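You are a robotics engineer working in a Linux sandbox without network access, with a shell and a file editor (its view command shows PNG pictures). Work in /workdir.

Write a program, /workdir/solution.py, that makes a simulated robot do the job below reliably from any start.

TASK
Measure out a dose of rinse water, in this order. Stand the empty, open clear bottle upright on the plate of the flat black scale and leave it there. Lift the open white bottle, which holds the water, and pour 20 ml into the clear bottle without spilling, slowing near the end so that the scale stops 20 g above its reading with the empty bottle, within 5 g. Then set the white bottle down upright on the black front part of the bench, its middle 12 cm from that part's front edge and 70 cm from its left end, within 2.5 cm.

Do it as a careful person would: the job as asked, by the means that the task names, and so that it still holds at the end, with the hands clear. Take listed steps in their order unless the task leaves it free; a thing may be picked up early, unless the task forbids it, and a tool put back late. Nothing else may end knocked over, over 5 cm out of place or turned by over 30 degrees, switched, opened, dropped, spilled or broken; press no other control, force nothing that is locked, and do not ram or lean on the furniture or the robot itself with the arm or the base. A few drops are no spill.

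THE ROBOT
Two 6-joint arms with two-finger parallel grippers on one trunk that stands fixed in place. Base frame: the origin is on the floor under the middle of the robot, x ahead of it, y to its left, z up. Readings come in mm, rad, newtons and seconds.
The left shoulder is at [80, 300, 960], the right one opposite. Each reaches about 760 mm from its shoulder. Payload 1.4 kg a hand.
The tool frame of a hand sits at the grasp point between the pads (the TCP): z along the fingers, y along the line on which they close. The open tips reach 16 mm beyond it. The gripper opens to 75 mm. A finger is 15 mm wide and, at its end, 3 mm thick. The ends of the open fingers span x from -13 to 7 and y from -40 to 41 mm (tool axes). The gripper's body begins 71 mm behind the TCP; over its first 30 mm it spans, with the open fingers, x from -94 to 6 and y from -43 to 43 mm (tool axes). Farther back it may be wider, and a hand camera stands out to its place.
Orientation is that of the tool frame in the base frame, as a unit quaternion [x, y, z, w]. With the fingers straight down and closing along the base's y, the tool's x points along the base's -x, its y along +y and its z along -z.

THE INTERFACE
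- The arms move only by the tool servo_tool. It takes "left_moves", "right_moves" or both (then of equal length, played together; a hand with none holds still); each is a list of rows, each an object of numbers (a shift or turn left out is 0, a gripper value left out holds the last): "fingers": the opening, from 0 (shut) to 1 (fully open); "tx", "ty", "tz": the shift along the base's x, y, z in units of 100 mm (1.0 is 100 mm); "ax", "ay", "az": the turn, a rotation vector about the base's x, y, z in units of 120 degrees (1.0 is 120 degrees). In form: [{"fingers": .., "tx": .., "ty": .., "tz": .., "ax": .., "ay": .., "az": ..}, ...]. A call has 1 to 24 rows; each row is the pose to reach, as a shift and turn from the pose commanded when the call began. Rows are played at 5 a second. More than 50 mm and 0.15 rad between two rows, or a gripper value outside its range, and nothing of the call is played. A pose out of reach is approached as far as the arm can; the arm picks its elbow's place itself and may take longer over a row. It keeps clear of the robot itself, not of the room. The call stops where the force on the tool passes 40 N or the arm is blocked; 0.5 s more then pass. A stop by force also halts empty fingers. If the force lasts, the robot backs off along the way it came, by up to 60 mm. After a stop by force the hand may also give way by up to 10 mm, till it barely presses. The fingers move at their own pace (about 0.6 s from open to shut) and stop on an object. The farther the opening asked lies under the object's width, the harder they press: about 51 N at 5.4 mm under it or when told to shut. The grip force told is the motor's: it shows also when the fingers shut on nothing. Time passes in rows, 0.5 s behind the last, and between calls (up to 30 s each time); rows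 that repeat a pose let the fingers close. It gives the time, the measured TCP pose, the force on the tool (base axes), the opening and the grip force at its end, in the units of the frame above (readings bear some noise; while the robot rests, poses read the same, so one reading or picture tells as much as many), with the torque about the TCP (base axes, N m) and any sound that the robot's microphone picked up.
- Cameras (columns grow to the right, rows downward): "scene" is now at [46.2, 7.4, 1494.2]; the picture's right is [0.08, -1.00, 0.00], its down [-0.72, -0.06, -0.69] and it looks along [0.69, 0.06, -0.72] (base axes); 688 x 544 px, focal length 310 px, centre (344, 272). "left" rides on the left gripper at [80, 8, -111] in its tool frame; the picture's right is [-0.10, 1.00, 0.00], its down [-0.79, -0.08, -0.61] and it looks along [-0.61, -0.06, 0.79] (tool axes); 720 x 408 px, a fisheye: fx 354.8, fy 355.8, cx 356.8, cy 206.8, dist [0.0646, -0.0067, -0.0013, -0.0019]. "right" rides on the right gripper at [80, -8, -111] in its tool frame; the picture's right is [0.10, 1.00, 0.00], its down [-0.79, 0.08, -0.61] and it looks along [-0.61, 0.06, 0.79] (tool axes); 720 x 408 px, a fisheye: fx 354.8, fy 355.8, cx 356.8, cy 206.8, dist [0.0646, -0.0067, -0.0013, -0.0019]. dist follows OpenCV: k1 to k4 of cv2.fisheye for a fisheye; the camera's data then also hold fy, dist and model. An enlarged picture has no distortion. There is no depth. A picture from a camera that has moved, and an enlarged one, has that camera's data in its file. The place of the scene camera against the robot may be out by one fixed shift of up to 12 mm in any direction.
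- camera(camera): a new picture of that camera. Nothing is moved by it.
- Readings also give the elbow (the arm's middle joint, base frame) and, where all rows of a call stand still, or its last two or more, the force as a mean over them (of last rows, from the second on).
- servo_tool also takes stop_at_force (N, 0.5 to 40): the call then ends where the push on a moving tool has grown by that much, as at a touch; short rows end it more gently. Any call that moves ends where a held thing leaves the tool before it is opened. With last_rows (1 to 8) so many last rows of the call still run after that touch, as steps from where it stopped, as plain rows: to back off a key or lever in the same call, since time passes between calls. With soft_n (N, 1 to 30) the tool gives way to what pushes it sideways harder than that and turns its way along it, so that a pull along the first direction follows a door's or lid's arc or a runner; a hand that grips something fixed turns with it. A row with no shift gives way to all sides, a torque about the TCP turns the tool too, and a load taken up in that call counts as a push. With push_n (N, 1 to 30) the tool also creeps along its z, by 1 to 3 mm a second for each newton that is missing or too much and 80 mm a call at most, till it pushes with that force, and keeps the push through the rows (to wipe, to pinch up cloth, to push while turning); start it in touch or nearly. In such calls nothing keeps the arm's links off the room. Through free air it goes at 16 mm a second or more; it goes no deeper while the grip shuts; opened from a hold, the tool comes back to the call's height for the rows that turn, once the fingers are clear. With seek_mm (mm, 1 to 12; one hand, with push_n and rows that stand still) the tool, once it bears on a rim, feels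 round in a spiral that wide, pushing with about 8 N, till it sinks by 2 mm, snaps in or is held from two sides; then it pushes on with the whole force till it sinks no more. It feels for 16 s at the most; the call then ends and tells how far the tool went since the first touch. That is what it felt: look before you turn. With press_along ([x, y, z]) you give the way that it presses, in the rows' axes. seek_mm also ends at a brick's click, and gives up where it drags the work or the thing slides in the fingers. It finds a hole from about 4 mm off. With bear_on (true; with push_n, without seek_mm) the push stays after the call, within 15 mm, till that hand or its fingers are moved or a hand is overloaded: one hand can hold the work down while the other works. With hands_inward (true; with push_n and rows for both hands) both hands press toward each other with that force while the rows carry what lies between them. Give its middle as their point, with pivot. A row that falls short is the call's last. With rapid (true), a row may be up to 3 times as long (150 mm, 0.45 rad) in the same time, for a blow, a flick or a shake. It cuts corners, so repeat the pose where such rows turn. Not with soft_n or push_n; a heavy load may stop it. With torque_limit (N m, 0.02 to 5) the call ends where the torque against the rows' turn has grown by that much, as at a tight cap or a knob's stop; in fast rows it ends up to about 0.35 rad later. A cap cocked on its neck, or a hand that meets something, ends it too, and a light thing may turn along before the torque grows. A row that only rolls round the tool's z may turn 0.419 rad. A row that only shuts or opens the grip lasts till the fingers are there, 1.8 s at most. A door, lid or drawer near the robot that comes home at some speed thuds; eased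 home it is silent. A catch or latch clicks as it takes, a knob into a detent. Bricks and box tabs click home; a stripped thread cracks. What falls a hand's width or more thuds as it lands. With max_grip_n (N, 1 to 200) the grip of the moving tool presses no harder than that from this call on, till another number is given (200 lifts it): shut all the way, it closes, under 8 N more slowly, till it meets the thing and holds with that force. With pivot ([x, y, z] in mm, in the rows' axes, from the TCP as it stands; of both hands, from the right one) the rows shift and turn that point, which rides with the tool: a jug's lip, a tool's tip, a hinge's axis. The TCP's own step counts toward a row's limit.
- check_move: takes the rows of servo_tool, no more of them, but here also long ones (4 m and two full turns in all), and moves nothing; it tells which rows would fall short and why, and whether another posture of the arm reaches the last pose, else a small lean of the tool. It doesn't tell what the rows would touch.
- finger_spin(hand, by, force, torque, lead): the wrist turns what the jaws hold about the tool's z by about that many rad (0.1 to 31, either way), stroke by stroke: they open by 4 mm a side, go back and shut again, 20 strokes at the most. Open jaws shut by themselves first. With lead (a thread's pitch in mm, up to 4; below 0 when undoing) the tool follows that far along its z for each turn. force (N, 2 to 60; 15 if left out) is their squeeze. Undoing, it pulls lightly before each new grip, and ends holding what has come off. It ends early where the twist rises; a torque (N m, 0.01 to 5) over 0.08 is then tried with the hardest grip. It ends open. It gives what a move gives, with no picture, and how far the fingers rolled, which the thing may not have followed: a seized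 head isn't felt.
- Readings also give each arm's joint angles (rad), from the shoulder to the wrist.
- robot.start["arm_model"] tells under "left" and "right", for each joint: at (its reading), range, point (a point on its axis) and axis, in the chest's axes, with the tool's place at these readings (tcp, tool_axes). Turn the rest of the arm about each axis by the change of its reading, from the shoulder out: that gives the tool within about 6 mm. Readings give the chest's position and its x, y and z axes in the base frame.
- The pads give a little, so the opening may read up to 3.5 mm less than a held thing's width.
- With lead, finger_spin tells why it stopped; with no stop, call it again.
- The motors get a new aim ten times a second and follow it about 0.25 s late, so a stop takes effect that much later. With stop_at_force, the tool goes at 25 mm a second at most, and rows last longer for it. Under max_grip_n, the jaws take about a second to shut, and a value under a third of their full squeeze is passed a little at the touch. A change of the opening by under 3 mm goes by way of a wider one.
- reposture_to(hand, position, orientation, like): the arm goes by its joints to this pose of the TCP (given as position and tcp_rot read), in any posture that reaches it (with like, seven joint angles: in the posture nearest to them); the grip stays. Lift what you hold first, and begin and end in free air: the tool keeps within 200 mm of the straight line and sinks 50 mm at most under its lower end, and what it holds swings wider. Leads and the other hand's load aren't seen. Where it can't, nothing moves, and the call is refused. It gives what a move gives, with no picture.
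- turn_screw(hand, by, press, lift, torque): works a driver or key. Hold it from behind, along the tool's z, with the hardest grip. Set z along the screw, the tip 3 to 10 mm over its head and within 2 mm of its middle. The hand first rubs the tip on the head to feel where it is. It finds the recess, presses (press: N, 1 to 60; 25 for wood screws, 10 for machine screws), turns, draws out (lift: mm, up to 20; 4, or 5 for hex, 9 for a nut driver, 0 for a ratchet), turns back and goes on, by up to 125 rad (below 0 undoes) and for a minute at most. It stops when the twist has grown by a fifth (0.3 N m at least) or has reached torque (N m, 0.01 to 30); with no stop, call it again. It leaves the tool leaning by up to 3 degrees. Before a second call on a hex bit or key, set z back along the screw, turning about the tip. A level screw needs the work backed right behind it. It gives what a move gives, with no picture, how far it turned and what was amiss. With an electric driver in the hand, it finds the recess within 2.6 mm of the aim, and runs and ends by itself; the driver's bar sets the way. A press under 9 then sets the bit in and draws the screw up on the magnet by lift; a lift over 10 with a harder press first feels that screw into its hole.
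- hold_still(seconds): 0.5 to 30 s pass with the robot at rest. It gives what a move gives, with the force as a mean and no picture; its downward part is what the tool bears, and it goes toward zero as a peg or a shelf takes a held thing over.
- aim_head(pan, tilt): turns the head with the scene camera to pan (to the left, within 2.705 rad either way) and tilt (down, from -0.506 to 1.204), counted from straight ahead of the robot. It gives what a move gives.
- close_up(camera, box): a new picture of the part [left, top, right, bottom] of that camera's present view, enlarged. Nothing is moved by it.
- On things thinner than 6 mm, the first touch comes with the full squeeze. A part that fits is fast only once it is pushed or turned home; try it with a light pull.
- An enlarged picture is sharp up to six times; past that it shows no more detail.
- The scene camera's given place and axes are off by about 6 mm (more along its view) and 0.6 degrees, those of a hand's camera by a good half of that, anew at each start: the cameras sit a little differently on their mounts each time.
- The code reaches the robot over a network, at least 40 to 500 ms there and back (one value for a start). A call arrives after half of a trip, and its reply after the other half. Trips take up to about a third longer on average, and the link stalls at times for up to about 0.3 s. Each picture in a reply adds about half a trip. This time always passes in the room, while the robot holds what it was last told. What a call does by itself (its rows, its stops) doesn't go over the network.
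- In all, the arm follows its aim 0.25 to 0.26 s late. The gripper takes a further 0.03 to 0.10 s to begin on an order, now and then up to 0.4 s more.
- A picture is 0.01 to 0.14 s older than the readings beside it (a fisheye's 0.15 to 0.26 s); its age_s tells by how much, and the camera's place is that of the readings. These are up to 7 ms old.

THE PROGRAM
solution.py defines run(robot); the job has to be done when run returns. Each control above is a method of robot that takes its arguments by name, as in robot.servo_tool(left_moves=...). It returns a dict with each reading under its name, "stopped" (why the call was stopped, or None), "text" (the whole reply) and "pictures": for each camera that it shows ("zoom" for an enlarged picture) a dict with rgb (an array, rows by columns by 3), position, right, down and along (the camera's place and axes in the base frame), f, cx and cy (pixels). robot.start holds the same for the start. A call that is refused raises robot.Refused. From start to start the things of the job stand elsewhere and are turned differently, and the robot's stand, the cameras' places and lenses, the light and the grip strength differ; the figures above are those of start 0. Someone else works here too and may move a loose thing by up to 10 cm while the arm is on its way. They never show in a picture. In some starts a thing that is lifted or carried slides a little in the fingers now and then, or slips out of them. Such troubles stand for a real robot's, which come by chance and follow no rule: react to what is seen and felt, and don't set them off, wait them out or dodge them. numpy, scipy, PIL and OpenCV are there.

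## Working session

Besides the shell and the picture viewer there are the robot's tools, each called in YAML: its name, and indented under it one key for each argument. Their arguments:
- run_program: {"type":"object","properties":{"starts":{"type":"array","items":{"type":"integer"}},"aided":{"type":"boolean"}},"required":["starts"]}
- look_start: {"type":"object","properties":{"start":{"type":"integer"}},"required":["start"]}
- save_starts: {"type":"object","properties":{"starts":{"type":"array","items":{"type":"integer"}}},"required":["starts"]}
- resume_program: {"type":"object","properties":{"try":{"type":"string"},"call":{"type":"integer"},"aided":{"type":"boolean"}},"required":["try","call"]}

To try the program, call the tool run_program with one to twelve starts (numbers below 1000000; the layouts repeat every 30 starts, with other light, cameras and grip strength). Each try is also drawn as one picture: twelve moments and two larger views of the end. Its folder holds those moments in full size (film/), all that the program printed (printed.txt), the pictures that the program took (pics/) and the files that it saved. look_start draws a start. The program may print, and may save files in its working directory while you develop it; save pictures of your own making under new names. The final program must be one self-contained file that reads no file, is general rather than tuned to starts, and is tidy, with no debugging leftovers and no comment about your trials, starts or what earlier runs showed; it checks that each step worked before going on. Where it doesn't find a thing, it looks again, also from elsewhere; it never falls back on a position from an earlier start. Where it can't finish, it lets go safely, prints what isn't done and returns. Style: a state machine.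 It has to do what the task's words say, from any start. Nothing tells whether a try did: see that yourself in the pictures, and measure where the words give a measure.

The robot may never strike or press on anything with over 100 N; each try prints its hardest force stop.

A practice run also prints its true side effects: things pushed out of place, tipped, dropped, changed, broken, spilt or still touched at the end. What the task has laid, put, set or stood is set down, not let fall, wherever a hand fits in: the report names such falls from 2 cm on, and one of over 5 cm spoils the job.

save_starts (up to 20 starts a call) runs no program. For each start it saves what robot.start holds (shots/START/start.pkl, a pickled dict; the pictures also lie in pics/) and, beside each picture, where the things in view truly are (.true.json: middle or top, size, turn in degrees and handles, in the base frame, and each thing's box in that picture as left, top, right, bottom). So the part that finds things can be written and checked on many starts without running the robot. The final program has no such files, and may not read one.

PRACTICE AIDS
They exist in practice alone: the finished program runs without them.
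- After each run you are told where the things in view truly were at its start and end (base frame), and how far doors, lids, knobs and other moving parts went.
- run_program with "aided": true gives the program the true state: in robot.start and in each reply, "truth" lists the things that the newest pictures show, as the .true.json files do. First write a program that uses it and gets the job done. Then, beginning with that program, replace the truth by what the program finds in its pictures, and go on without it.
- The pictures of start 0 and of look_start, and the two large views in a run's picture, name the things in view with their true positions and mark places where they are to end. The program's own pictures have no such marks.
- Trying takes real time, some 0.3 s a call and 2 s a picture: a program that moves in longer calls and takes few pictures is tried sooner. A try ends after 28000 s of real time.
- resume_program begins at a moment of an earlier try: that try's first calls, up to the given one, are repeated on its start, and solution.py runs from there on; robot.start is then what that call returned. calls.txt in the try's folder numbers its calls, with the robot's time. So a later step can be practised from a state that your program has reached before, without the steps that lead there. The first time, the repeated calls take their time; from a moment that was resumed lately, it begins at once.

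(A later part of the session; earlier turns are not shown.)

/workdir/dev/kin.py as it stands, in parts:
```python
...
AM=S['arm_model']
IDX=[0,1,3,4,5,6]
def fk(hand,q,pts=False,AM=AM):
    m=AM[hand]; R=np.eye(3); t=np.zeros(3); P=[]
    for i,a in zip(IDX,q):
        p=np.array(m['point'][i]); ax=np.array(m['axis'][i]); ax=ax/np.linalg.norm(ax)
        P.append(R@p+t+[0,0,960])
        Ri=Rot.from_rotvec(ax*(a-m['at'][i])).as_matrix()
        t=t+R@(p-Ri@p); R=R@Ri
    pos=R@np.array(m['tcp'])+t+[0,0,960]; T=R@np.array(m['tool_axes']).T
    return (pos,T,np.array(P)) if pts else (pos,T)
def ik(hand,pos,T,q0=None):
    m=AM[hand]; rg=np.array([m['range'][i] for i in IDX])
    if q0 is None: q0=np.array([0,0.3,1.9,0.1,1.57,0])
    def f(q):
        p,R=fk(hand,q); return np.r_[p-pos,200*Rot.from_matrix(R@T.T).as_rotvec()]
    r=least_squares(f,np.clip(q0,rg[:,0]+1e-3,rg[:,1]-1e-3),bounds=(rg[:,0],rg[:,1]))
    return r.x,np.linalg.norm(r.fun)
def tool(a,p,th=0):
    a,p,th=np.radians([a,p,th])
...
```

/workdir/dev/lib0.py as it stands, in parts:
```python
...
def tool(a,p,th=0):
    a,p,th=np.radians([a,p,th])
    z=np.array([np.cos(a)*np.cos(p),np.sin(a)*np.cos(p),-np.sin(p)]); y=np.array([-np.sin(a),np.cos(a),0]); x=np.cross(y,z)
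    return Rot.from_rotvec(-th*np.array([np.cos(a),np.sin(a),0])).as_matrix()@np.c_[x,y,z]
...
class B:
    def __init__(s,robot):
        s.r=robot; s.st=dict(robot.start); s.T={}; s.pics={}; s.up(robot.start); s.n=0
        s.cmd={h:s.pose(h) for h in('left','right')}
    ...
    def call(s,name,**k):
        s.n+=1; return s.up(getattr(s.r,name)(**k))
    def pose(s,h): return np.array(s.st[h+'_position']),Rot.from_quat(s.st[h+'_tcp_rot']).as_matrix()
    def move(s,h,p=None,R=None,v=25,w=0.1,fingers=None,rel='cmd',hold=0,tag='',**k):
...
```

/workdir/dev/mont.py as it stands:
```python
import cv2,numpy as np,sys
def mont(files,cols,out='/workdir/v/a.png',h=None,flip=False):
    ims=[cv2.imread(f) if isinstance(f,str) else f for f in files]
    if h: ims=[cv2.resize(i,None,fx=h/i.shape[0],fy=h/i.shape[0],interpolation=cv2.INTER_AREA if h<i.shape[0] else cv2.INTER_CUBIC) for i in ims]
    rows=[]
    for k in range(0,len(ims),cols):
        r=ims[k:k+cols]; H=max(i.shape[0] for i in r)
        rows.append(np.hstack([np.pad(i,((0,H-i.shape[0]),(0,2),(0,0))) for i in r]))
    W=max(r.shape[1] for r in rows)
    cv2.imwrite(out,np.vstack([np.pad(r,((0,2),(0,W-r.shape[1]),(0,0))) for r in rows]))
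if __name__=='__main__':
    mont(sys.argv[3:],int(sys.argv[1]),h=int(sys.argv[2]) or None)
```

resume_program:
  try: "runs/006_start0"
  call: 43
  aided: true

```text
start 0: the program ran to its end; ended at 103 s after 54 calls; force stops 0; side effects: refill bottle tipped; spilled 56 ml or g; refill bottle is still touched; spray bottle is still touched; something was spilt; picture: runs/007_start0/film.png
truly, at the start (base frame, mm): clear spray bottle middle [614.0, 260.0, 850.0], turned 114.0 degrees; parcel scale pan top [618.0, 93.0, 778.0], turned -90.0 degrees; alcohol refill bottle middle [645.0, -118.0, 835.0], turned 24.0 degrees; repair bench top [890.0, -40.0, 760.0], turned -90.0 degrees; red refill cap middle [650.0, -250.0, 768.0], turned -90.0 degrees; parcel scale tare button middle [514.0, 38.0, 779.0], slid to -0.0 (shut 0.0, open 2.0); parcel scale middle [600.0, 93.0, 769.0], turned -90.0 degrees; red socket switch middle [800.0, 303.0, 798.0], turned to -12.0 degrees (shut -12.0, open 12.0); spray button middle [726.0, 528.0, 776.0], slid to -0.0 (shut 0.0, open 5.0); steel screw tray middle [775.0, 143.0, 766.0], turned -86.0 degrees; white spray head middle [827.0, 559.0, 776.0], turned -73.0 degrees
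truly, at the end (base frame, mm): clear spray bottle middle [637.0, 91.0, 868.0], turned 116.0 degrees; parcel scale pan top [618.0, 93.0, 778.0], turned -90.0 degrees; alcohol refill bottle middle [687.0, 43.0, 981.0], turned 50.0 degrees; repair bench top [890.0, -40.0, 760.0], turned -90.0 degrees; parcel scale middle [600.0, 93.0, 769.0], turned -90.0 degrees; parcel scale tare button middle [514.0, 38.0, 779.0], slid to -0.0 (shut 0.0, open 2.0); steel screw tray middle [775.0, 143.0, 766.0], turned -86.0 degrees; large phone battery middle [882.0, -129.0, 783.0], turned -93.0 degrees; red socket switch middle [800.0, 303.0, 798.0], turned to -12.0 degrees (shut -12.0, open 12.0); white tablet middle [889.0, -124.0, 773.0], turned -95.0 degrees; opened smartphone middle [893.0, -131.0, 782.0], turned -93.0 degrees; black tablet middle [902.0, -134.0, 764.0], turned -93.0 degrees; red refill cap middle [650.0, -250.0, 768.0], turned -90.0 degrees; purple wire middle [1024.0, 56.0, 762.0]; stripped donor phone middle [1000.0, 200.0, 763.0], turned -15.0 degrees
truly, parts that move: parcel scale tare button slides from 0 (shut) to 2 (open) mm: -0 at the start, -0 to -0 on the way, -0 at the end; red socket switch turns from -12 (shut) to 12 (open) degrees: -12 at the start, -12 to -12 on the way, -12 at the end; spray button slides from 0 (shut) to 5 (open) mm: -0 at the start, -0 to -0 on the way, -0 at the end
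ol refill bottle [686.0, 43.0, 968.0] 51.0 73 [911.0, 1024.0] 
   truth clear spray bottle [630.0, 93.0, 869.0] 112.0 1 [778.0, 960.0] 
   th 72 read tilt 72.5 az 140.4 lip-M [ 2.  -0.  19.5] corr [ 1.9 -1.7  4.2]
39  right t=92.3 pos [680.5  47.  966.4] err [-0.   1.6  8.1] rot [ 1.  -0.9  0.2] vs cmd [11.4  8.9 57.8] F [-0.9, -0.1, 4.6] w 67.2 31.0  
40  right t=93.5 pos [680.5  46.7 967.3] err [-0.   1.3  9. ] rot [ 0.7 -1.4  0. ] vs cmd [11.3 10.3 66.8] F [0.3, -0.6, 3.5] w 67.2 31.0  
   truth alcohol refill bottle [686.0, 43.0, 971.0] 51.0 76 [919.0, 1024.0] 
   truth clear spray bottle [631.0, 92.0, 869.0] 113.0 1 [778.0, 960.0] 
   th 75 read tilt 75.6 az 140.4 lip-M [ 1.7  0.2 18.5] corr [ 1.5 -0.8  4.5]
43  right t=95.3 pos [681.3  45.2 968.8] err [0.2 0.9 7.1] rot [ 0.5 -0.6  0. ] vs cmd [11.5 11.2 73.9] F [-6.1, -4.1, 6.5] w 67.2 31.0  
44  right t=96.4 pos [681.5  45.5 969. ] err [0.4 1.2 7.3] rot [ 0.8 -1.1  0.1] vs cmd [11.9 12.4 81.2] F [-3.9, -2.0, 5.6] w 67.2 30.5  
   truth alcohol refill bottle [686.0, 43.0, 975.0] 50.0 79 [925.0, 1024.0] 
   truth clear spray bottle [632.0, 92.0, 869.0] 114.0 1 [778.0, 960.0] 
   th 78 read tilt 78.3 az 140.3 lip-M [ 1.6  0.5 18.5] corr [0.5 0.4 6.1]
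47  right t=98.1 pos [682.7  43.9 971.8] err [0.5 0.9 8. ] rot [ 0.8 -1.1 -0.5] vs cmd [12.4 13.3 89.2] F [-3.5, -3.3, 5.5] w 67.2 30.6  
48  right t=99.4 pos [682.6  44.8 971.7] err [0.4 1.8 7.9] rot [ 0.5 -1.2 -0.1] vs cmd [12.8 15.1 97.1] F [-3.1, -1.1, 6.2] w 67.2 30.3  
   truth alcohol refill bottle [687.0, 42.0, 979.0] 50.0 82 [933.0, 1024.0] 
   truth clear spray bottle [633.0, 91.0, 869.0] 116.0 2 [777.0, 961.0] 
   th 81 read tilt 81.6 az 140.1 lip-M [ 2.7 -0.3 18.6] corr [0.5 0.2 7.6]
51  right t=101.0 pos [683.3  44.9 973.4] err [1.2 1.6 7.3] rot [ 0.9 -0.4 -0. ] vs cmd [ 14.   16.7 104.4] F [-2.3, -0.5, 6.8] w 67.2 30.7  
52  right t=102.6 pos [682.9  46.4 975.8] err [0.8 3.1 9.7] rot [ 2.1 -1.4  0.1] vs cmd [0. 0. 0.] F [-0.1, 0.0, 1.0] w 67.2 30.2 stopped in row 2 (right hand): the arm was blocked (hand on something outside); the commanded pose is now the measured one [('stops so far', 1), ('stopped in row 2 (right hand)', 'the arm was blocked (hand on something outside); the commanded pose is now the measured one')]
   truth alcohol refill bottle [687.0, 43.0, 981.0] 50.0 85 [939.0, 1023.0] 
   truth clear spray bottle [637.0, 91.0, 868.0] 116.0 0 [778.0, 959.0] 
   th 84 read tilt 83.7 az 140.4 lip-M [ 2.6  0.3 16.6] corr [ 0.  -0.7  4. ]
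```

```bash
cd /workdir; cut -c1-200 runs/007_start0/printed.txt | head -48; P=runs/007_start0/pics; ls $P/*.png | xargs -n1 basename | tr '\n' ' '
```

```text
3  right t=58.1 pos [ 632.1 -120.7  893.8] err [ -1.7   0.3 -10.7] rot [-0.6  2.3  0.5] vs cmd [ -1.7   0.3 -10.7] F [3.2, 0.4, -5.0] w 67.2 30.3  
4  right t=59.2 pos [ 634.2 -120.3  903.2] err [ 0.4  0.7 -1.3] rot [-0.2  0.3  0. ] vs cmd [ -1.3   1.  -12. ] F [5.0, 0.8, -4.8] w 67.2 30.6  
5  right t=60.3 pos [ 633.7 -120.9  903.6] err [-0.1  0.1 -0.9] rot [-0.2  0.4  0. ] vs cmd [ -1.4   1.1 -12.9] F [2.6, 0.9, -5.1] w 67.2 30.3  
   truth alcohol refill bottle [634.0, -120.0, 897.0] 24.0 1 [821.0, 972.0] 
7  right t=63.8 pos [696.   37.7 948.5] err [ 7.2 -0.6 19.5] rot [ 3.8 -0.4 -1.2] vs cmd [5.8 0.5 6.6] F [2.8, 0.1, -1.3] w 67.2 30.7  
   truth alcohol refill bottle [693.0, 39.0, 940.0] 55.0 3 [863.0, 1017.0] 
9  right t=67.5 pos [685.5  34.7 910.5] err [ -5.9  -1.4 -28.9] rot [-1.2  3.9  2.9] vs cmd [ -0.1  -0.9 -22.3] F [8.2, 3.0, -4.1] w 67.2 31.0  
10  right t=69.2 pos [691.2  36.9 923.7] err [ -0.2   0.8 -15.7] rot [-1.5  1.3  0.4] vs cmd [ -0.3  -0.1 -38. ] F [0.4, 0.5, -5.8] w 67.2 30.7  
   truth alcohol refill bottle [693.0, 35.0, 915.0] 55.0 31 [831.0, 1000.0] 
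   truth clear spray bottle [626.0, 93.0, 868.0] 108.0 0 [778.0, 959.0] 
   th 30 read tilt 30.0 az 137.0 lip-M [ 31.2 -22.6  14.1] corr [-0.2  1.1 -5.2]
12  right t=71.5 pos [687.8  45.4 963.1] err [5.6 2.4 9.9] rot [ 0.5 -0.6  1.9] vs cmd [  5.3   2.3 -28.1] F [12.6, 8.0, -4.0] w 67.2 30.7  
13  right t=72.9 pos [680.7  43.1 952.8] err [-1.5  0.1 -0.4] rot [-0.6 -0.4  0.1] vs cmd [  3.8   2.5 -28.5] F [3.6, -0.3, -3.4] w 67.2 31.0  
   truth alcohol refill bottle [685.0, 40.0, 948.0] 54.0 46 [868.0, 1027.0] 
   truth clear spray bottle [626.0, 93.0, 868.0] 108.0 0 [778.0, 959.0] 
   th 45 read tilt 45.6 az 139.9 lip-M [ 11.3 -10.9  32.5] corr [ 1.4 -0.6 -1.7]
15  right t=74.8 pos [677.9  48.4 958.2] err [1.8 0.  5.8] rot [ 0.5 -0.3  1.3] vs cmd [  5.6   2.5 -22.7] F [5.0, 2.0, -3.2] w 67.2 30.6  
16  right t=75.9 pos [675.5  48.6 955.1] err [-0.6  0.2  2.7] rot [-0.4 -0.4  0.1] vs cmd [  5.    2.7 -20. ] F [6.1, 2.5, -3.2] w 67.2 30.7  
   truth alcohol refill bottle [681.0, 45.0, 952.0] 53.0 56 [879.0, 1024.0] 
   truth clear spray bottle [626.0, 93.0, 868.0] 108.0 0 [778.0, 959.0] 
   th 55 read tilt 55.5 az 140.0 lip-M [ 2.2 -1.7 25. ] corr [ 2.1 -0.8 -0.9]
19  right t=77.7 pos [677.6  46.9 961.1] err [ 0.4 -0.1  7.9] rot [ 0.5 -0.2  0.5] vs cmd [  5.4   2.6 -12.1] F [2.5, 1.1, -2.0] w 67.2 30.7  
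20  right t=78.9 pos [677.   46.6 960.1] err [-0.2 -0.4  6.9] rot [ 0.5 -0.6  0.2] vs cmd [ 5.3  2.2 -5.2] F [0.4, -1.3, -0.2] w 67.2 30.5  
   truth alcohol refill bottle [683.0, 43.0, 959.0] 52.0 61 [890.0, 1027.0] 
   truth clear spray bottle [626.0, 93.0, 868.0] 108.0 0 [778.0, 959.0] 
   th 60 read tilt 60.2 az 140.7 lip-M [ 1.8 -2.7 25.9] corr [ 2.2 -0.8  0.4]
23  right t=80.7 pos [678.4  45.9 957.4] err [ 0.4 -0.3  4.8] rot [-0.  -0.3  0.3] vs cmd [ 5.6  1.9 -0.4] F [0.4, -0.2, -0.2] w 67.2 30.5  
24  right t=81.8 pos [678.5  46.3 957.3] err [0.5 0.1 4.7] rot [ 0.3 -0.8 -0. ] vs cmd [6.1 1.9 4.3] F [-2.5, -2.6, 0.9] w 67.2 30.2  
   truth alcohol refill bottle [684.0, 42.0, 957.0] 52.0 64 [891.0, 1023.0] 
   truth clear spray bottle [627.0, 93.0, 868.0] 108.0 0 [778.0, 959.0] 
   th 63 read tilt 63.4 az 140.3 lip-M [ 2.1 -2.6 20.1] corr [ 1.8 -1.4  1.2]
27  right t=83.5 pos [680.3  47.1 960. ] err [1.  0.8 6.7] rot [ 0.7 -1.   0. ] vs cmd [ 7.2  2.8 11. ] F [-2.8, -2.6, -0.7] w 67.2 30.3  
28  right t=84.6 pos [680.   47.4 959.7] err [0.7 1.1 6.4] rot [ 0.7 -1.   0. ] vs cmd [ 7.9  3.9 17.4] F [-2.4, -0.8, -0.3] w 67.2 30.6  
   truth alcohol refill bottle [686.0, 42.0, 960.0] 51.0 67 [897.0, 1023.0] 
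   truth clear spray bottle [629.0, 93.0, 869.0] 110.0 0 [778.0, 959.0] 
   th 66 read tilt 66.3 az 140.5 lip-M [ 3.1 -2.1 19.3] corr [ 2.1 -2.6  1.5]
31  right t=86.4 pos [680.3  47.5 961.8] err [0.8 0.6 7.1] rot [ 0.5 -0.4  0.5] vs cmd [ 8.7  4.6 24.6] F [-1.8, -1.3, 0.8] w 67.2 30.6  
32  right t=87.4 pos [680.3  47.4 962.2] err [0.8 0.5 7.5] rot [ 0.7 -1.2 -0.2] vs cmd [ 9.5  5.1 32.1] F [-0.3, 0.0, 2.5] w 67.2 30.7  
   truth alcohol refill bottle [687.0, 42.0, 964.0] 51.0 70 [904.0, 1024.0] 
   truth clear spray bottle [630.0, 93.0, 869.0] 110.0 1 [778.0, 960.0] 
   th 69 read tilt 69.5 az 140.3 lip-M [ 3.6 -1.4 19.4] corr [ 2.8 -2.6  2.9]
35  right t=89.2 pos [680.5  47.5 964.7] err [1.2 1.  8.8] rot [ 0.8 -1.  -0.2] vs cmd [10.6  6.2 40.9] F [-1.0, -0.2, 2.1] w 67.2 30.8  
36  right t=90.5 pos [680.1  47.6 964.6] err [0.8 1.1 8.7] rot [ 0.8 -1.3 -0.1] vs cmd [11.4  7.3 49.6] F [0.6, 0.7, 3.0] w 67.2 31.0  
   truth alcohol refill bottle [686.0, 43.0, 968.0] 51.0 73 [911.0, 1024.0] 
   truth clear spray bottle [630.0, 93.0, 869.0] 112.0 1 [778.0, 960.0] 
   th 72 read tilt 72.5 az 140.4 lip-M [ 2.  -0.  19.5] corr [ 1.9 -1.7  4.2]
39  right t=92.3 pos [680.5  47.  966.4] err [-0.   1.6  8.1] rot [ 1.  -0.9  0.2] vs cmd [11.4  8.9 57.8] F [-0.9, -0.1, 4.6] w 67.2 31.0  
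40  right t=93.5 pos [680.5  46.7 967.3] err [-0.   1.3  9. ] rot [ 0.7 -1.4  0. ] vs cmd [11.3 10.3 66.8] F [0.3, -0.6, 3.5] w 67.2 31.0  
053_right.png 054_scene.png 055_left.png 059_right.png 062_right.png 066_zoom.png 069_zoom.png 073_zoom.png 074_zoom.png 077_zoom.png 078_zoom.png 082_zoom.png 083_zoom.png 086_zoom.png 087_zoom.png 091_zoom.png 092_zoom.png 095_zoom.png 096_zoom.png 100_zoom.png 101_zoom.png 104_zoom.png 105_zoom.png 109_zoom.png 110_zoom.png 113_zoom.png 114_zoom.png 
```

```bash
cd /workdir; P=runs/007_start0/pics; python3 dev/mont.py 5 400 $P/069_zoom.png $P/073_zoom.png $P/082_zoom.png $P/091_zoom.png $P/100_zoom.png  $P/074_zoom.png $P/078_zoom.png $P/083_zoom.png $P/092_zoom.png $P/101_zoom.png $P/104_zoom.png $P/109_zoom.png $P/113_zoom.png $P/110_zoom.png $P/114_zoom.png; ls -l --time-style=full-iso $P | awk '{print $7,$9}' | grep png | head -30
```

```text
00:00:00.000000000 053_right.png
00:00:00.000000000 054_scene.png
00:00:00.000000000 055_left.png
00:00:00.000000000 059_right.png
00:00:00.000000000 062_right.png
00:00:00.000000000 066_zoom.png
00:00:00.000000000 069_zoom.png
00:00:00.000000000 073_zoom.png
00:00:00.000000000 074_zoom.png
00:00:00.000000000 077_zoom.png
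00:00:00.000000000 078_zoom.png
00:00:00.000000000 082_zoom.png
00:00:00.000000000 083_zoom.png
00:00:00.000000000 086_zoom.png
00:00:00.000000000 087_zoom.png
00:00:00.000000000 091_zoom.png
00:00:00.000000000 092_zoom.png
00:00:00.000000000 095_zoom.png
00:00:00.000000000 096_zoom.png
00:00:00.000000000 100_zoom.png
00:00:00.000000000 101_zoom.png
00:00:00.000000000 104_zoom.png
00:00:00.000000000 105_zoom.png
00:00:00.000000000 109_zoom.png
00:00:00.000000000 110_zoom.png
00:00:00.000000000 113_zoom.png
00:00:00.000000000 114_zoom.png
```

View /workdir/v/a.png

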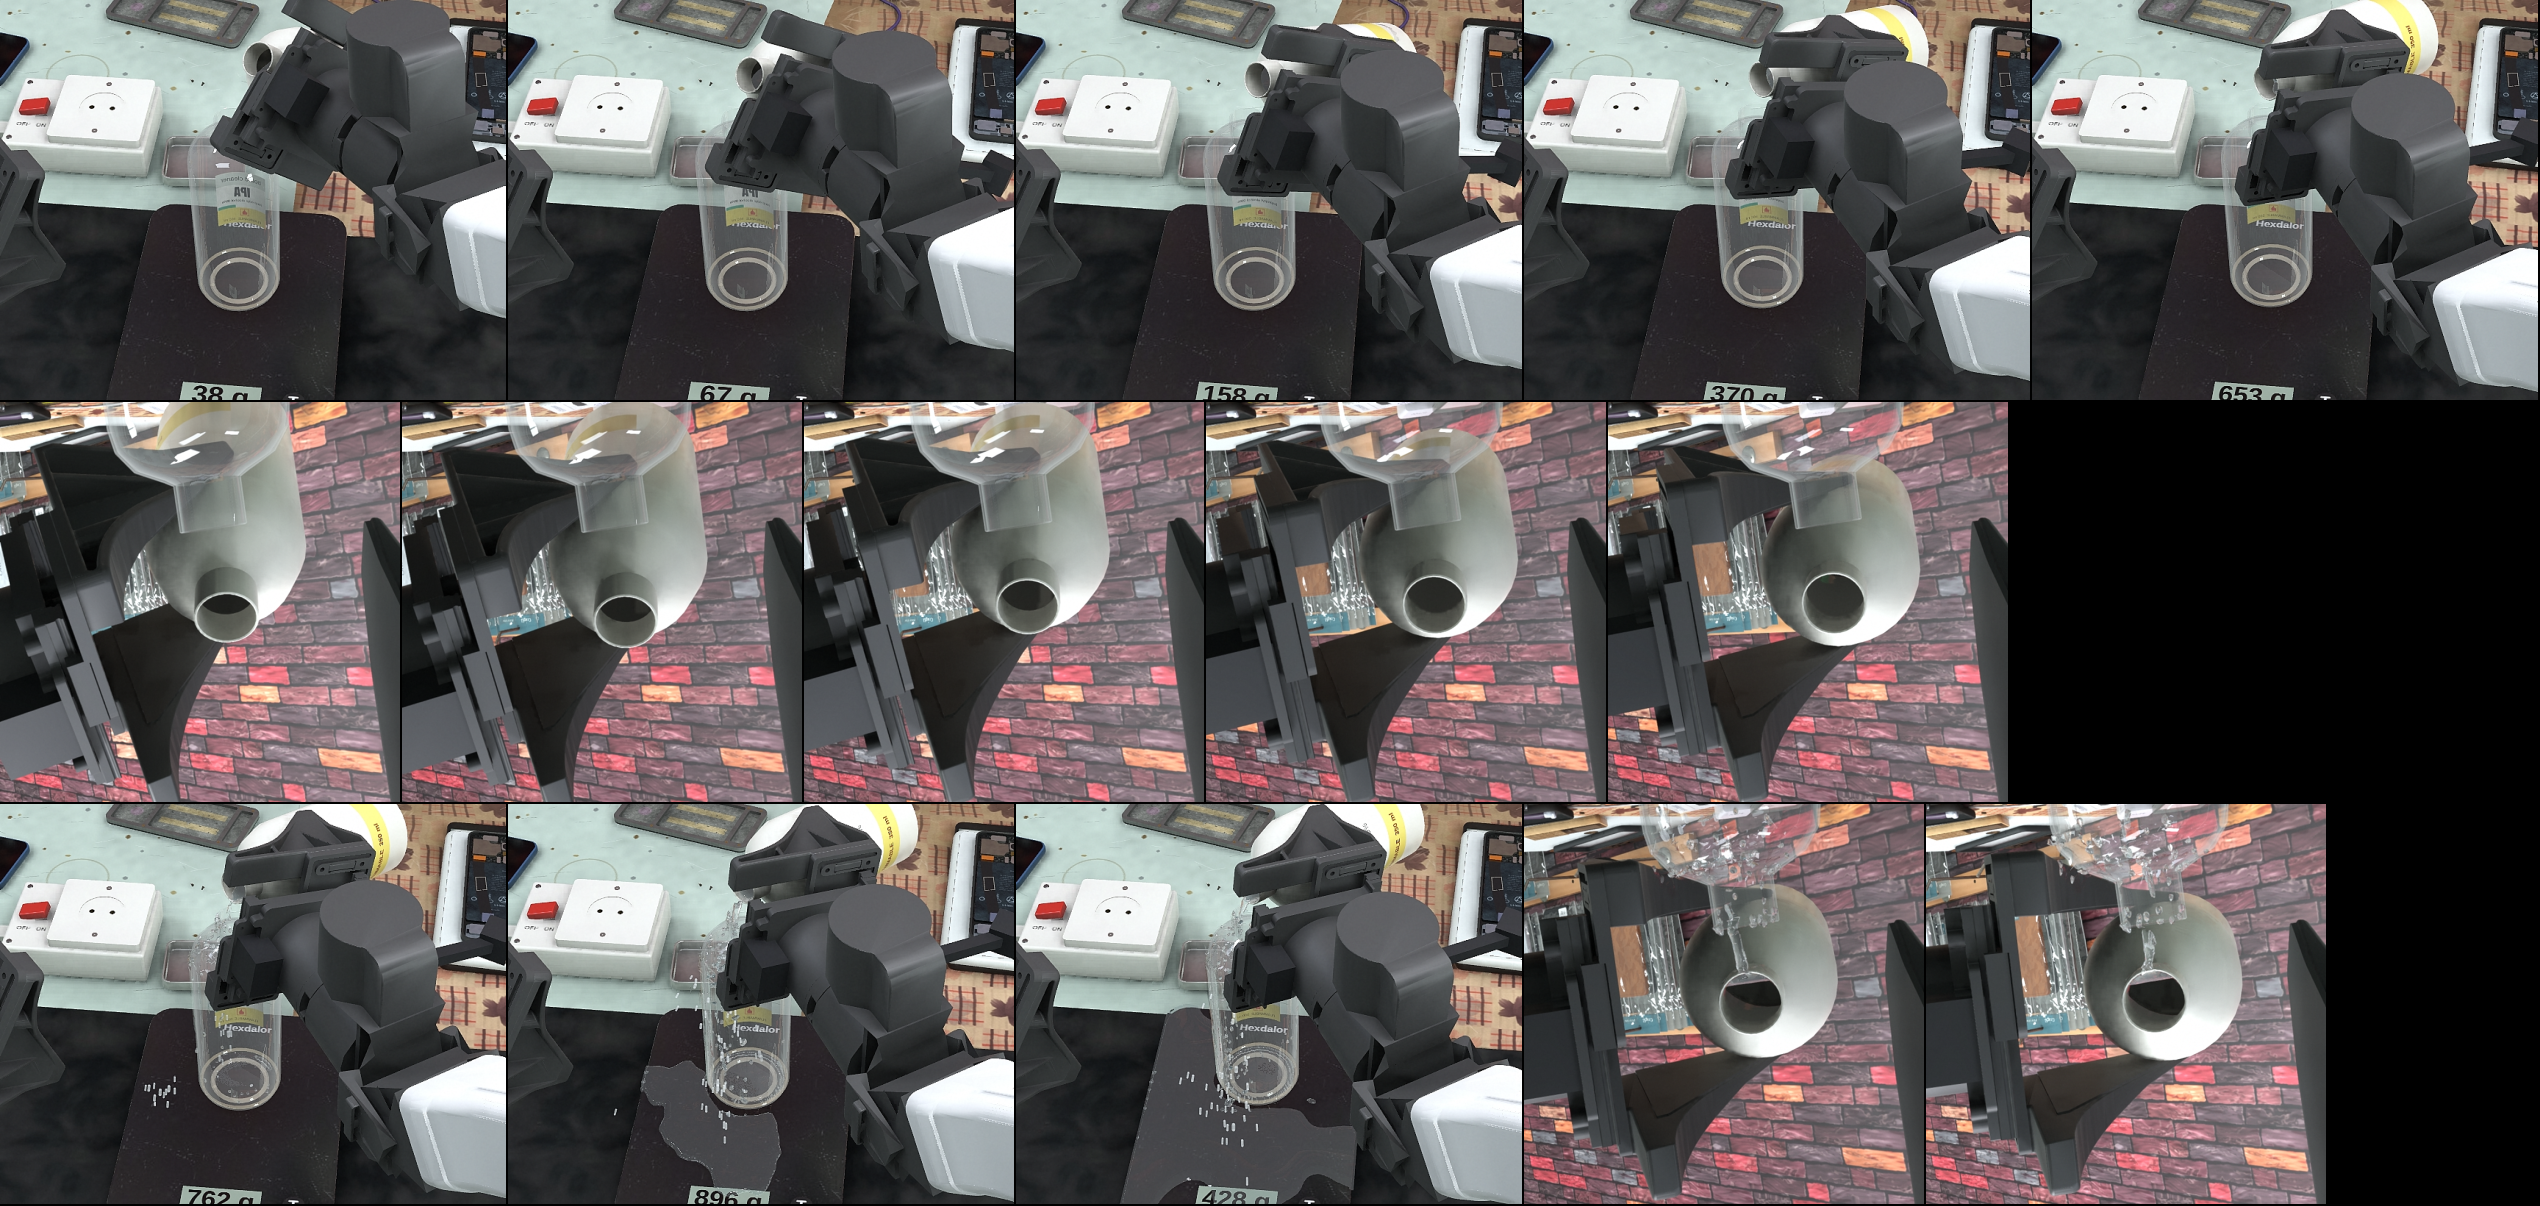

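```bash
cd /workdir; cat > dev/k2.py <<'E'
from kin import *
np.set_printoptions(precision=2,suppress=True,linewidth=200)
def pour(a,p,th,psi):
    T=tool(a,p,th); up=T@tool(a,p).T@np.array([0,0,1.])
    return Rot.from_rotvec(up*np.radians(psi)).as_matrix()@T,up
def segdist(a,b,c,d):
    t=np.linspace(0,1,40)[:,None]; P=a+t*(b-a); Q=c+np.linspace(0,1,100)[:,None]*(d-c)
    return np.linalg.norm(P[:,None]-Q[None],axis=2).min()
cam=np.array([46,7,1494.])
for pan in [(518,3),(518,96),(669,70),(659,20),(584,-30)]:
  for psi in [25,35,45]:
    out=[]
    for a in [30,45,60]:
        T,up=pour(a,17,80,psi)
        pos=np.array([*pan,959+20])-80*up
        q,e=ik('right',pos,T); P=fk('right',q,True)[2]
        D=np.array([pan[0]-104,pan[1]-28,778.])
        cl=min(segdist(P[i],P[i+1],D,cam) for i in range(2,5))
        out.append(f'| a{a} {np.degrees(q).round(0)} e{e:.0f} los {cl:.0f}')
    print(pan,psi,T[2,2].round(2),*out)
E
cd dev; python3 k2.py
cd ..; python3 - <<'E'
s=open('dev/lib0.py').read()
s=s.replace("""        s.n+=1; return s.up(getattr(s.r,name)(**k))""","""        s.n+=1; t=time.time(); r=s.up(getattr(s.r,name)(**k))
        s.log.append((name,k,{a:v for a,v in r.items() if a not in('pictures','text')},time.time()-t)); pickle.dump(s.log,open('log.pkl','wb'))
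        return r""")
s=s.replace("s.up(robot.start); s.n=0","s.up(robot.start); s.n=0; s.log=[('start',{},{a:v for a,v in robot.start.items() if a!='pictures'},0)]")
s+='''
IDX=[0,1,3,4,5,6]
def fk(m,q):
    R=np.eye(3); t=np.zeros(3)
    for i,a in zip(IDX,q):
        p=np.array(m['point'][i]); ax=np.array(m['axis'][i]); ax=ax/np.linalg.norm(ax)
        Ri=Rot.from_rotvec(ax*(a-m['at'][i])).as_matrix()
        t=t+R@(p-Ri@p); R=R@Ri
    return R@np.array(m['tcp'])+t+[0,0,960],R@np.array(m['tool_axes']).T
def ik(m,pos,T,q0):
    from scipy.optimize import least_squares
    def f(q):
        p,R=fk(m,q); return np.r_[p-pos,200*Rot.from_matrix(R@T.T).as_rotvec()]
    return least_squares(f,q0).x
def pour(a,p,th,psi):
    T=tool(a,p,th); up=T@tool(a,p).T@np.array([0,0,1.])
    return Rot.from_rotvec(up*np.radians(psi)).as_matrix()@T
'''
open('dev/lib0.py','w').write(s)
E
cat > dev/e4.py <<'E'
def run(robot):
    b=B(robot)
    print([k for k in robot.start])
    m=robot.start['arm_model']['right']
    p,R=b.pose('right')
    b.move('right',p+[0,0,80],tool(17,20),v=15,rel='m')
    b.move('right',[660,-60,1000],pour(45,20,45,25),v=20,rel='m')
    b.move('right',[660,-60,1000],pour(45,20,45,25),v=20,rel='m')
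    np.set_printoptions(precision=3)
    def Q(): return np.array(b.st['right_joint angles'])[IDX]
    qc=ik(m,*b.cmd['right'],Q())
    for sg,n,step in [(1,7,.012),(-1,12,.012),(1,14,.006),(-1,3,.03),(1,3,.03)]:
        for i in range(n):
            qc=qc+sg*step*np.array([.3,-.3,.3,-1,1,-1]); q0=Q()
            b.move('right',*fk(m,qc),v=50,w=.15)
            print('  J',sg*step,Q()-q0,qc-Q())
    for i in range(3):
        b.call('hold_still',seconds=2); print(Q())
    print([round(l[3],1) for l in b.log])
E
cat dev/lib0.py dev/e4.py > solution.py
```

```text
(518, 3) 25 -0.45 | a30 [ 35.  25. 108. -15. 107. -79.] e0 los 118 | a45 [ 30.  26. 107. -16.  89. -88.] e0 los 145 | a60 [ 26.  28. 103. -13.  72. -97.] e0 los 172
(518, 3) 35 -0.59 | a30 [ 34.  26.  99.   3. 104. -79.] e0 los 135 | a45 [ 30.  27.  98.   2.  89. -91.] e0 los 158 | a60 [  26.   30.   93.    6.   74. -102.] e0 los 180
(518, 3) 45 -0.72 | a30 [ 33.  29.  87.  21. 102. -80.] e0 los 148 | a45 [ 30.  30.  86.  20.  89. -94.] e0 los 166 | a60 [  27.   33.   81.   24.   77. -107.] e0 los 181
(518, 96) 25 -0.45 | a30 [ 44.  37.  89.  -6. 115. -74.] e0 los 106 | a45 [ 40.  36.  91. -10.  98. -83.] e0 los 132 | a60 [ 36.  38.  88.  -8.  81. -92.] e0 los 160
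(518, 96) 35 -0.59 | a30 [ 43.  38.  78.  13. 111. -73.] e0 los 122 | a45 [ 39.  38.  80.   9.  97. -85.] e0 los 144 | a60 [ 36.  40.  76.  10.  82. -96.] e0 los 167
(518, 96) 45 -0.72 | a30 [ 42.  44.  63.  32. 108. -74.] e0 los 132 | a45 [ 39.  43.  65.  28.  96. -87.] e0 los 151 | a60 [  36.   46.   60.   30.   83. -100.] e0 los 168
(669, 70) 25 -0.45 | a30 [ 32.  67.  34.  16. 104. -80.] e0 los 120 | a45 [ 28.  70.  29.  18.  88. -88.] e0 los 143 | a60 [ 25.  78.  14.  25.  72. -97.] e9 los 161
(669, 70) 35 -0.59 | a30 [ 31.  75.  14.  36. 101. -82.] e13 los 125 | a45 [ 28.  75.  14.  34.  87. -92.] e17 los 145 | a60 [  26.   76.   14.   33.   74. -102.] e28 los 161
(669, 70) 45 -0.72 | a30 [ 30.  73.  14.  43.  99. -85.] e34 los 131 | a45 [ 28.  74.  14.  41.  87. -96.] e38 los 147 | a60 [  26.   75.   14.   39.   76. -107.] e48 los 159
(659, 20) 25 -0.45 | a30 [ 28.  53.  60.   4. 100. -82.] e0 los 129 | a45 [ 24.  56.  56.   5.  84. -90.] e0 los 153 | a60 [ 21.  62.  42.  14.  68. -99.] e0 los 171
(659, 20) 35 -0.59 | a30 [ 27.  60.  40.  27.  99. -83.] e0 los 136 | a45 [ 24.  64.  33.  30.  84. -94.] e0 los 154 | a60 [  22.   74.   14.   39.   70. -105.] e8 los 165
(659, 20) 45 -0.72 | a30 [ 27.  71.  14.  49.  97. -86.] e12 los 134 | a45 [ 24.  72.  14.  47.  85. -98.] e17 los 150 | a60 [  22.   73.   14.   46.   74. -110.] e29 los 162
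(584, -30) 25 -0.45 | a30 [ 26.  33.  96. -12.  99. -82.] e0 los 130 | a45 [ 22.  34.  94. -11.  82. -91.] e0 los 157 | a60 [  19.   38.   86.   -5.   66. -100.] e0 los 180
(584, -30) 35 -0.59 | a30 [ 26.  34.  86.   7.  98. -84.] e0 los 146 | a45 [ 22.  36.  83.   8.  83. -95.] e0 los 167 | a60 [  19.   40.   75.   14.   69. -107.] e0 los 184
(584, -30) 45 -0.72 | a30 [ 26.  39.  72.  26.  97. -86.] e0 los 154 | a45 [ 23.  41.  68.  27.  84. -99.] e0 los 170 | a60 [  20.   46.   59.   34.   72. -112.] e0 los 181
```

resume_program:
  try: "runs/006_start0"
  call: 43
  aided: true

```text
start 0: the program ran to its end; ended at 105 s after 45 calls; force stops 0; side effects: refill bottle tipped; refill bottle is still touched; picture: runs/008_start0/film.png
truly, at the start (base frame, mm): clear spray bottle middle [614.0, 260.0, 850.0], turned 114.0 degrees; parcel scale pan top [618.0, 93.0, 778.0], turned -90.0 degrees; alcohol refill bottle middle [645.0, -118.0, 835.0], turned 24.0 degrees; repair bench top [890.0, -40.0, 760.0], turned -90.0 degrees; red refill cap middle [650.0, -250.0, 768.0], turned -90.0 degrees; parcel scale tare button middle [514.0, 38.0, 779.0], slid to -0.0 (shut 0.0, open 2.0); parcel scale middle [600.0, 93.0, 769.0], turned -90.0 degrees; red socket switch middle [800.0, 303.0, 798.0], turned to -12.0 degrees (shut -12.0, open 12.0); spray button middle [726.0, 528.0, 776.0], slid to -0.0 (shut 0.0, open 5.0); steel screw tray middle [775.0, 143.0, 766.0], turned -86.0 degrees; white spray head middle [827.0, 559.0, 776.0], turned -73.0 degrees
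truly, at the end (base frame, mm): clear spray bottle middle [626.0, 91.0, 868.0], turned 106.0 degrees; parcel scale pan top [618.0, 93.0, 778.0], turned -90.0 degrees; alcohol refill bottle middle [664.0, -60.0, 984.0], turned 68.0 degrees; repair bench top [890.0, -40.0, 760.0], turned -90.0 degrees; parcel scale middle [600.0, 93.0, 769.0], turned -90.0 degrees; parcel scale tare button middle [514.0, 38.0, 779.0], slid to -0.0 (shut 0.0, open 2.0); red refill cap middle [650.0, -250.0, 768.0], turned -90.0 degrees; large phone battery middle [882.0, -129.0, 783.0], turned -93.0 degrees; white tablet middle [889.0, -124.0, 773.0], turned -95.0 degrees; steel screw tray middle [775.0, 143.0, 766.0], turned -86.0 degrees; opened smartphone middle [893.0, -131.0, 782.0], turned -93.0 degrees; black tablet middle [902.0, -134.0, 764.0], turned -93.0 degrees; red socket switch middle [800.0, 303.0, 798.0], turned to -12.0 degrees (shut -12.0, open 12.0); white phone frame middle [827.0, -319.0, 764.0], turned -63.0 degrees
truly, parts that move: parcel scale tare button slides from 0 (shut) to 2 (open) mm: -0 at the start, -0 to -0 on the way, -0 at the end; red socket switch turns from -12 (shut) to 12 (open) degrees: -12 at the start, -12 to -12 on the way, -12 at the end; spray button slides from 0 (shut) to 5 (open) mm: -0 at the start, -0 to -0 on the way, -0 at the end
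30.6  
  J 0.006 [ 0.001  0.002 -0.016  0.013  0.001 -0.01 ] [ 0.021 -0.079  0.177 -0.19   0.088 -0.016]
35  right t=90.8 pos [661.1 -58.6 995.2] err [ 0.668  0.948 -8.045] rot [1.356 6.403 2.343] vs cmd [ 0.668  0.948 -8.045] F [5.6, 2.0, -1.7] w 67.2 30.8  
  J 0.006 [ 0.002 -0.002  0.007 -0.014  0.009 -0.004] [ 0.021 -0.079  0.172 -0.182  0.085 -0.018]
36  right t=91.6 pos [661.5 -57.7 995.5] err [ 0.452  1.569 -9.417] rot [1.349 6.491 2.627] vs cmd [ 0.452  1.569 -9.417] F [6.5, 2.8, -1.5] w 67.2 30.7  
  J 0.006 [ 0.     0.     0.004 -0.006  0.002 -0.01 ] [ 0.022 -0.081  0.169 -0.182  0.089 -0.014]
37  right t=92.5 pos [658.  -58.6 991.5] err [ 0.172  2.088 -5.176] rot [1.151 5.466 2.446] vs cmd [ 0.172  2.088 -5.176] F [-9.1, -2.0, -6.6] w 67.2 30.9  
  J -0.03 [-0.003  0.002 -0.004  0.02  -0.019  0.024] [ 0.016 -0.074  0.164 -0.172  0.078 -0.008]
38  right t=93.4 pos [653.6 -58.3 988.5] err [-0.668  3.854 -0.246] rot [1.312 4.795 2.059] vs cmd [-0.668  3.854 -0.246] F [-2.4, -1.1, -2.4] w 67.2 30.4  
  J -0.03 [-0.004  0.    -0.002  0.017 -0.019  0.033] [ 0.011 -0.065  0.157 -0.159  0.067 -0.011]
39  right t=94.2 pos [649.8 -59.9 984.9] err [-0.584  3.76   3.752] rot [1.247 4.539 2.088] vs cmd [-0.584  3.76   3.752] F [-14.5, -3.7, -5.5] w 67.2 30.2  
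  J -0.03 [-0.009  0.009 -0.019  0.037 -0.028  0.028] [ 0.011 -0.065  0.167 -0.166  0.065 -0.009]
40  right t=95.1 pos [654.1 -59.2 987.9] err [-0.168  2.954 -0.846] rot [1.898 5.476 2.098] vs cmd [-0.168  2.954 -0.846] F [4.9, 2.0, -1.4] w 67.2 30.1  
  J 0.03 [ 0.004 -0.002  0.007 -0.028  0.015 -0.019] [ 0.016 -0.072  0.169 -0.168  0.08  -0.02 ]
41  right t=96.0 pos [657.7 -59.  987.4] err [-0.128  1.688 -9.276] rot [1.586 6.514 2.189] vs cmd [-0.128  1.688 -9.276] F [6.4, 0.7, -1.2] w 67.2 31.0  
  J 0.03 [ 0.005 -0.002  0.016 -0.025  0.028 -0.028] [ 0.02  -0.079  0.162 -0.173  0.082 -0.022]
42  right t=96.8 pos [660.8 -57.2 990. ] err [ -0.248   2.069 -14.917] rot [1.204 7.323 2.386] vs cmd [ -0.248   2.069 -14.917] F [4.4, 0.3, -2.7] w 67.2 30.4  
  J 0.03 [ 0.009  0.    -0.002 -0.014  0.026 -0.029] [ 0.02  -0.088  0.173 -0.189  0.086 -0.023]
[ 0.339  0.801  0.993  0.408  1.155 -1.162]
[ 0.339  0.801  0.993  0.408  1.155 -1.162]
[ 0.339  0.801  0.993  0.408  1.155 -1.162]
[0, 4.0, 7.2, 2.9, 1.9, 1.9, 1.8, 2.0, 1.6, 2.4, 1.9, 1.6, 1.8, 1.9, 1.7, 2.5, 1.9, 1.9, 1.9, 1.9, 1.9, 2.5, 1.8, 1.7, 1.9, 1.8, 1.8, 2.5, 1.7, 1.7, 1.7, 1.7, 1.9, 2.6, 2.1, 2.1, 1.9, 2.1, 2.1, 3.3, 2.2, 2.1, 2.2, 5.7, 6.8, 5.3]
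```

```bash
cd /workdir; ls runs runs/008_start0; grep -v "^[0-9]" runs/008_start0/printed.txt | cut -c1-200; head -5 runs/008_start0/printed.txt | cut -c1-260
```

```text
runs:
003_start0
004_start0
005_start0
006_start0
007_start0
008_start0

runs/008_start0:
calls.txt
film
film.png
log.pkl
pics
printed.txt
solution.py
['stopped', 'text', 'clock', 'left_position', 'left_tcp_rot', 'left_contact_force', 'left_torque', 'left_gripper_width', 'left_grasp_force', 'left_joint angles', 'left_elbow', 'right_position', 'right
  J 0.012 [ 0.005 -0.012  0.    -0.005  0.016 -0.011] [ 0.019 -0.091  0.165 -0.188  0.082 -0.019]
  J 0.012 [ 0.002  0.    -0.003 -0.007  0.003 -0.015] [ 0.02  -0.095  0.171 -0.193  0.091 -0.016]
  J 0.012 [ 0.002 -0.002  0.002 -0.014  0.014 -0.013] [ 0.022 -0.097  0.173 -0.191  0.089 -0.015]
  J 0.012 [ 0.003 -0.001  0.    -0.009  0.011 -0.008] [ 0.023 -0.099  0.177 -0.194  0.09  -0.019]
  J 0.012 [ 0.004 -0.009  0.003 -0.014  0.01  -0.011] [ 0.022 -0.094  0.177 -0.192  0.092 -0.02 ]
  J 0.012 [ 0.005 -0.004  0.005 -0.007  0.014 -0.012] [ 0.021 -0.093  0.176 -0.197  0.09  -0.02 ]
  J 0.012 [ 0.002 -0.005  0.006 -0.01   0.009 -0.012] [ 0.022 -0.092  0.173 -0.199  0.093 -0.02 ]
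  J -0.012 [ 0.     0.002 -0.002  0.002 -0.004  0.002] [ 0.019 -0.09   0.172 -0.189  0.085 -0.01 ]
  J -0.012 [-0.004  0.     0.002  0.    -0.008  0.01 ] [ 0.019 -0.087  0.166 -0.177  0.081 -0.008]
  J -0.012 [-0.002  0.     0.     0.012 -0.011  0.012] [ 0.018 -0.083  0.163 -0.177  0.08  -0.008]
  J -0.012 [ 0.     0.    -0.002  0.007 -0.005  0.012] [ 0.014 -0.08   0.161 -0.172  0.073 -0.008]
  J -0.012 [-0.007  0.002 -0.002  0.015 -0.016  0.006] [ 0.017 -0.078  0.159 -0.175  0.077 -0.002]
  J -0.012 [-0.003 -0.002  0.     0.004 -0.01   0.017] [ 0.017 -0.072  0.156 -0.167  0.075 -0.007]
  J -0.012 [-0.002  0.002 -0.005  0.012 -0.009  0.014] [ 0.015 -0.071  0.157 -0.167  0.072 -0.009]
  J -0.012 [-0.003  0.     0.     0.002 -0.009  0.012] [ 0.015 -0.067  0.154 -0.157  0.069 -0.009]
  J -0.012 [-0.004  0.    -0.002  0.01  -0.015  0.016] [ 0.015 -0.064  0.152 -0.155  0.072 -0.013]
  J -0.012 [-0.005  0.001 -0.007  0.02  -0.014  0.007] [ 0.016 -0.061  0.155 -0.163  0.074 -0.008]
  J -0.012 [-0.002  0.002 -0.003  0.008 -0.004  0.01 ] [ 0.015 -0.059  0.155 -0.159  0.066 -0.006]
  J -0.012 [-0.005  0.002 -0.002  0.013 -0.019  0.011] [ 0.016 -0.058  0.153 -0.16   0.073 -0.005]
  J 0.006 [0. 0. 0. 0. 0. 0.] [ 0.018 -0.06   0.155 -0.166  0.079 -0.011]
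  J 0.006 [ 0.003  0.002  0.    -0.004  0.003 -0.002] [ 0.017 -0.063  0.157 -0.168  0.082 -0.015]
  J 0.006 [ 0.    -0.002  0.003 -0.007  0.006 -0.005] [ 0.019 -0.063  0.156 -0.167  0.082 -0.016]
  J 0.006 [ 0.     0.     0.    -0.002  0.003 -0.002] [ 0.02  -0.065  0.157 -0.171  0.085 -0.02 ]
  J 0.006 [ 0.002  0.     0.    -0.008  0.005 -0.003] [ 0.02  -0.067  0.159 -0.169  0.086 -0.023]
  J 0.006 [ 0.002  0.     0.    -0.002  0.013 -0.009] [ 0.02  -0.069  0.161 -0.173  0.079 -0.02 ]
  J 0.006 [ 0.002  0.    -0.001 -0.002  0.    -0.009] [ 0.02  -0.07   0.164 -0.177  0.085 -0.017]
  J 0.006 [ 0.     0.002  0.    -0.002  0.005 -0.003] [ 0.022 -0.074  0.166 -0.181  0.086 -0.02 ]
  J 0.006 [ 0.003 -0.002  0.003 -0.014  0.007 -0.002] [ 0.02  -0.074  0.164 -0.173  0.085 -0.024]
  J 0.006 [ 0.002 -0.002  0.    -0.001  0.008 -0.01 ] [ 0.02  -0.074  0.166 -0.178  0.083 -0.02 ]
  J 0.006 [ 0.002  0.     0.009 -0.013  0.006 -0.006] [ 0.02  -0.076  0.159 -0.171  0.083 -0.02 ]
  J 0.006 [ 0.001  0.002 -0.016  0.013  0.001 -0.01 ] [ 0.021 -0.079  0.177 -0.19   0.088 -0.016]
  J 0.006 [ 0.002 -0.002  0.007 -0.014  0.009 -0.004] [ 0.021 -0.079  0.172 -0.182  0.085 -0.018]
  J 0.006 [ 0.     0.     0.004 -0.006  0.002 -0.01 ] [ 0.022 -0.081  0.169 -0.182  0.089 -0.014]
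  J -0.03 [-0.003  0.002 -0.004  0.02  -0.019  0.024] [ 0.016 -0.074  0.164 -0.172  0.078 -0.008]
  J -0.03 [-0.004  0.    -0.002  0.017 -0.019  0.033] [ 0.011 -0.065  0.157 -0.159  0.067 -0.011]
  J -0.03 [-0.009  0.009 -0.019  0.037 -0.028  0.028] [ 0.011 -0.065  0.167 -0.166  0.065 -0.009]
  J 0.03 [ 0.004 -0.002  0.007 -0.028  0.015 -0.019] [ 0.016 -0.072  0.169 -0.168  0.08  -0.02 ]
  J 0.03 [ 0.005 -0.002  0.016 -0.025  0.028 -0.028] [ 0.02  -0.079  0.162 -0.173  0.082 -0.022]
  J 0.03 [ 0.009  0.    -0.002 -0.014  0.026 -0.029] [ 0.02  -0.088  0.173 -0.189  0.086 -0.023]
[ 0.339  0.801  0.993  0.408  1.155 -1.162]
[ 0.339  0.801  0.993  0.408  1.155 -1.162]
[ 0.339  0.801  0.993  0.408  1.155 -1.162]
[0, 4.0, 7.2, 2.9, 1.9, 1.9, 1.8, 2.0, 1.6, 2.4, 1.9, 1.6, 1.8, 1.9, 1.7, 2.5, 1.9, 1.9, 1.9, 1.9, 1.9, 2.5, 1.8, 1.7, 1.9, 1.8, 1.8, 2.5, 1.7, 1.7, 1.7, 1.7, 1.9, 2.6, 2.1, 2.1, 1.9, 2.1, 2.1, 3.3, 2
['stopped', 'text', 'clock', 'left_position', 'left_tcp_rot', 'left_contact_force', 'left_torque', 'left_gripper_width', 'left_grasp_force', 'left_joint angles', 'left_elbow', 'right_position', 'right_tcp_rot', 'right_contact_force', 'right_torque', 'right_gri
1  right t=57.6 pos [ 630.4 -121.4  909.5] err [ -3.2  -0.2 -14.9] rot [-0.9  2.8  0.5] vs cmd [ -3.2  -0.2 -14.9] F [2.1, 0.1, -5.9] w 67.2 31.2  
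2  right t=61.5 pos [ 664.7  -59.4 1016.6] err [ 4.7  0.6 16.6] rot [4.4 4.3 2.9] vs cmd [1.5 0.4 1.7] F [-2.1, -0.1, -3.6] w 67.2 30.8  
3  right t=62.5 pos [657.3 -59.6 973.8] err [ -2.7   0.4 -26.2] rot [-1.   3.1  1.2] vs cmd [ -1.2   0.8 -24.5] F [-2.0, -1.1, -5.4] w 67.2 30.7  
4  right t=63.5 pos [658.3 -58.2 982.2] err [ -1.502   1.63  -19.385] rot [0.916 7.739 2.296] vs cmd [ -1.502   1.63  -19.385] F [1.8, 0.0, -4.2] w 67.2 31.0  
```

```bash
cd /workdir; P=runs/007_start0/pics; python3 dev/mont.py 3 660 $P/074_zoom.png $P/101_zoom.png $P/114_zoom.png; cat $P/101_zoom.json
```

```text
{"position": [407.3, 315.2, 960.9], "right": [0.7381, 0.6704, 0.076], "down": [-0.0831, -0.0214, 0.9963], "along": [0.6696, -0.7417, 0.04], "f": 1542.1, "cx": 298.9, "cy": 428.0, "age_s": 0.188}
```

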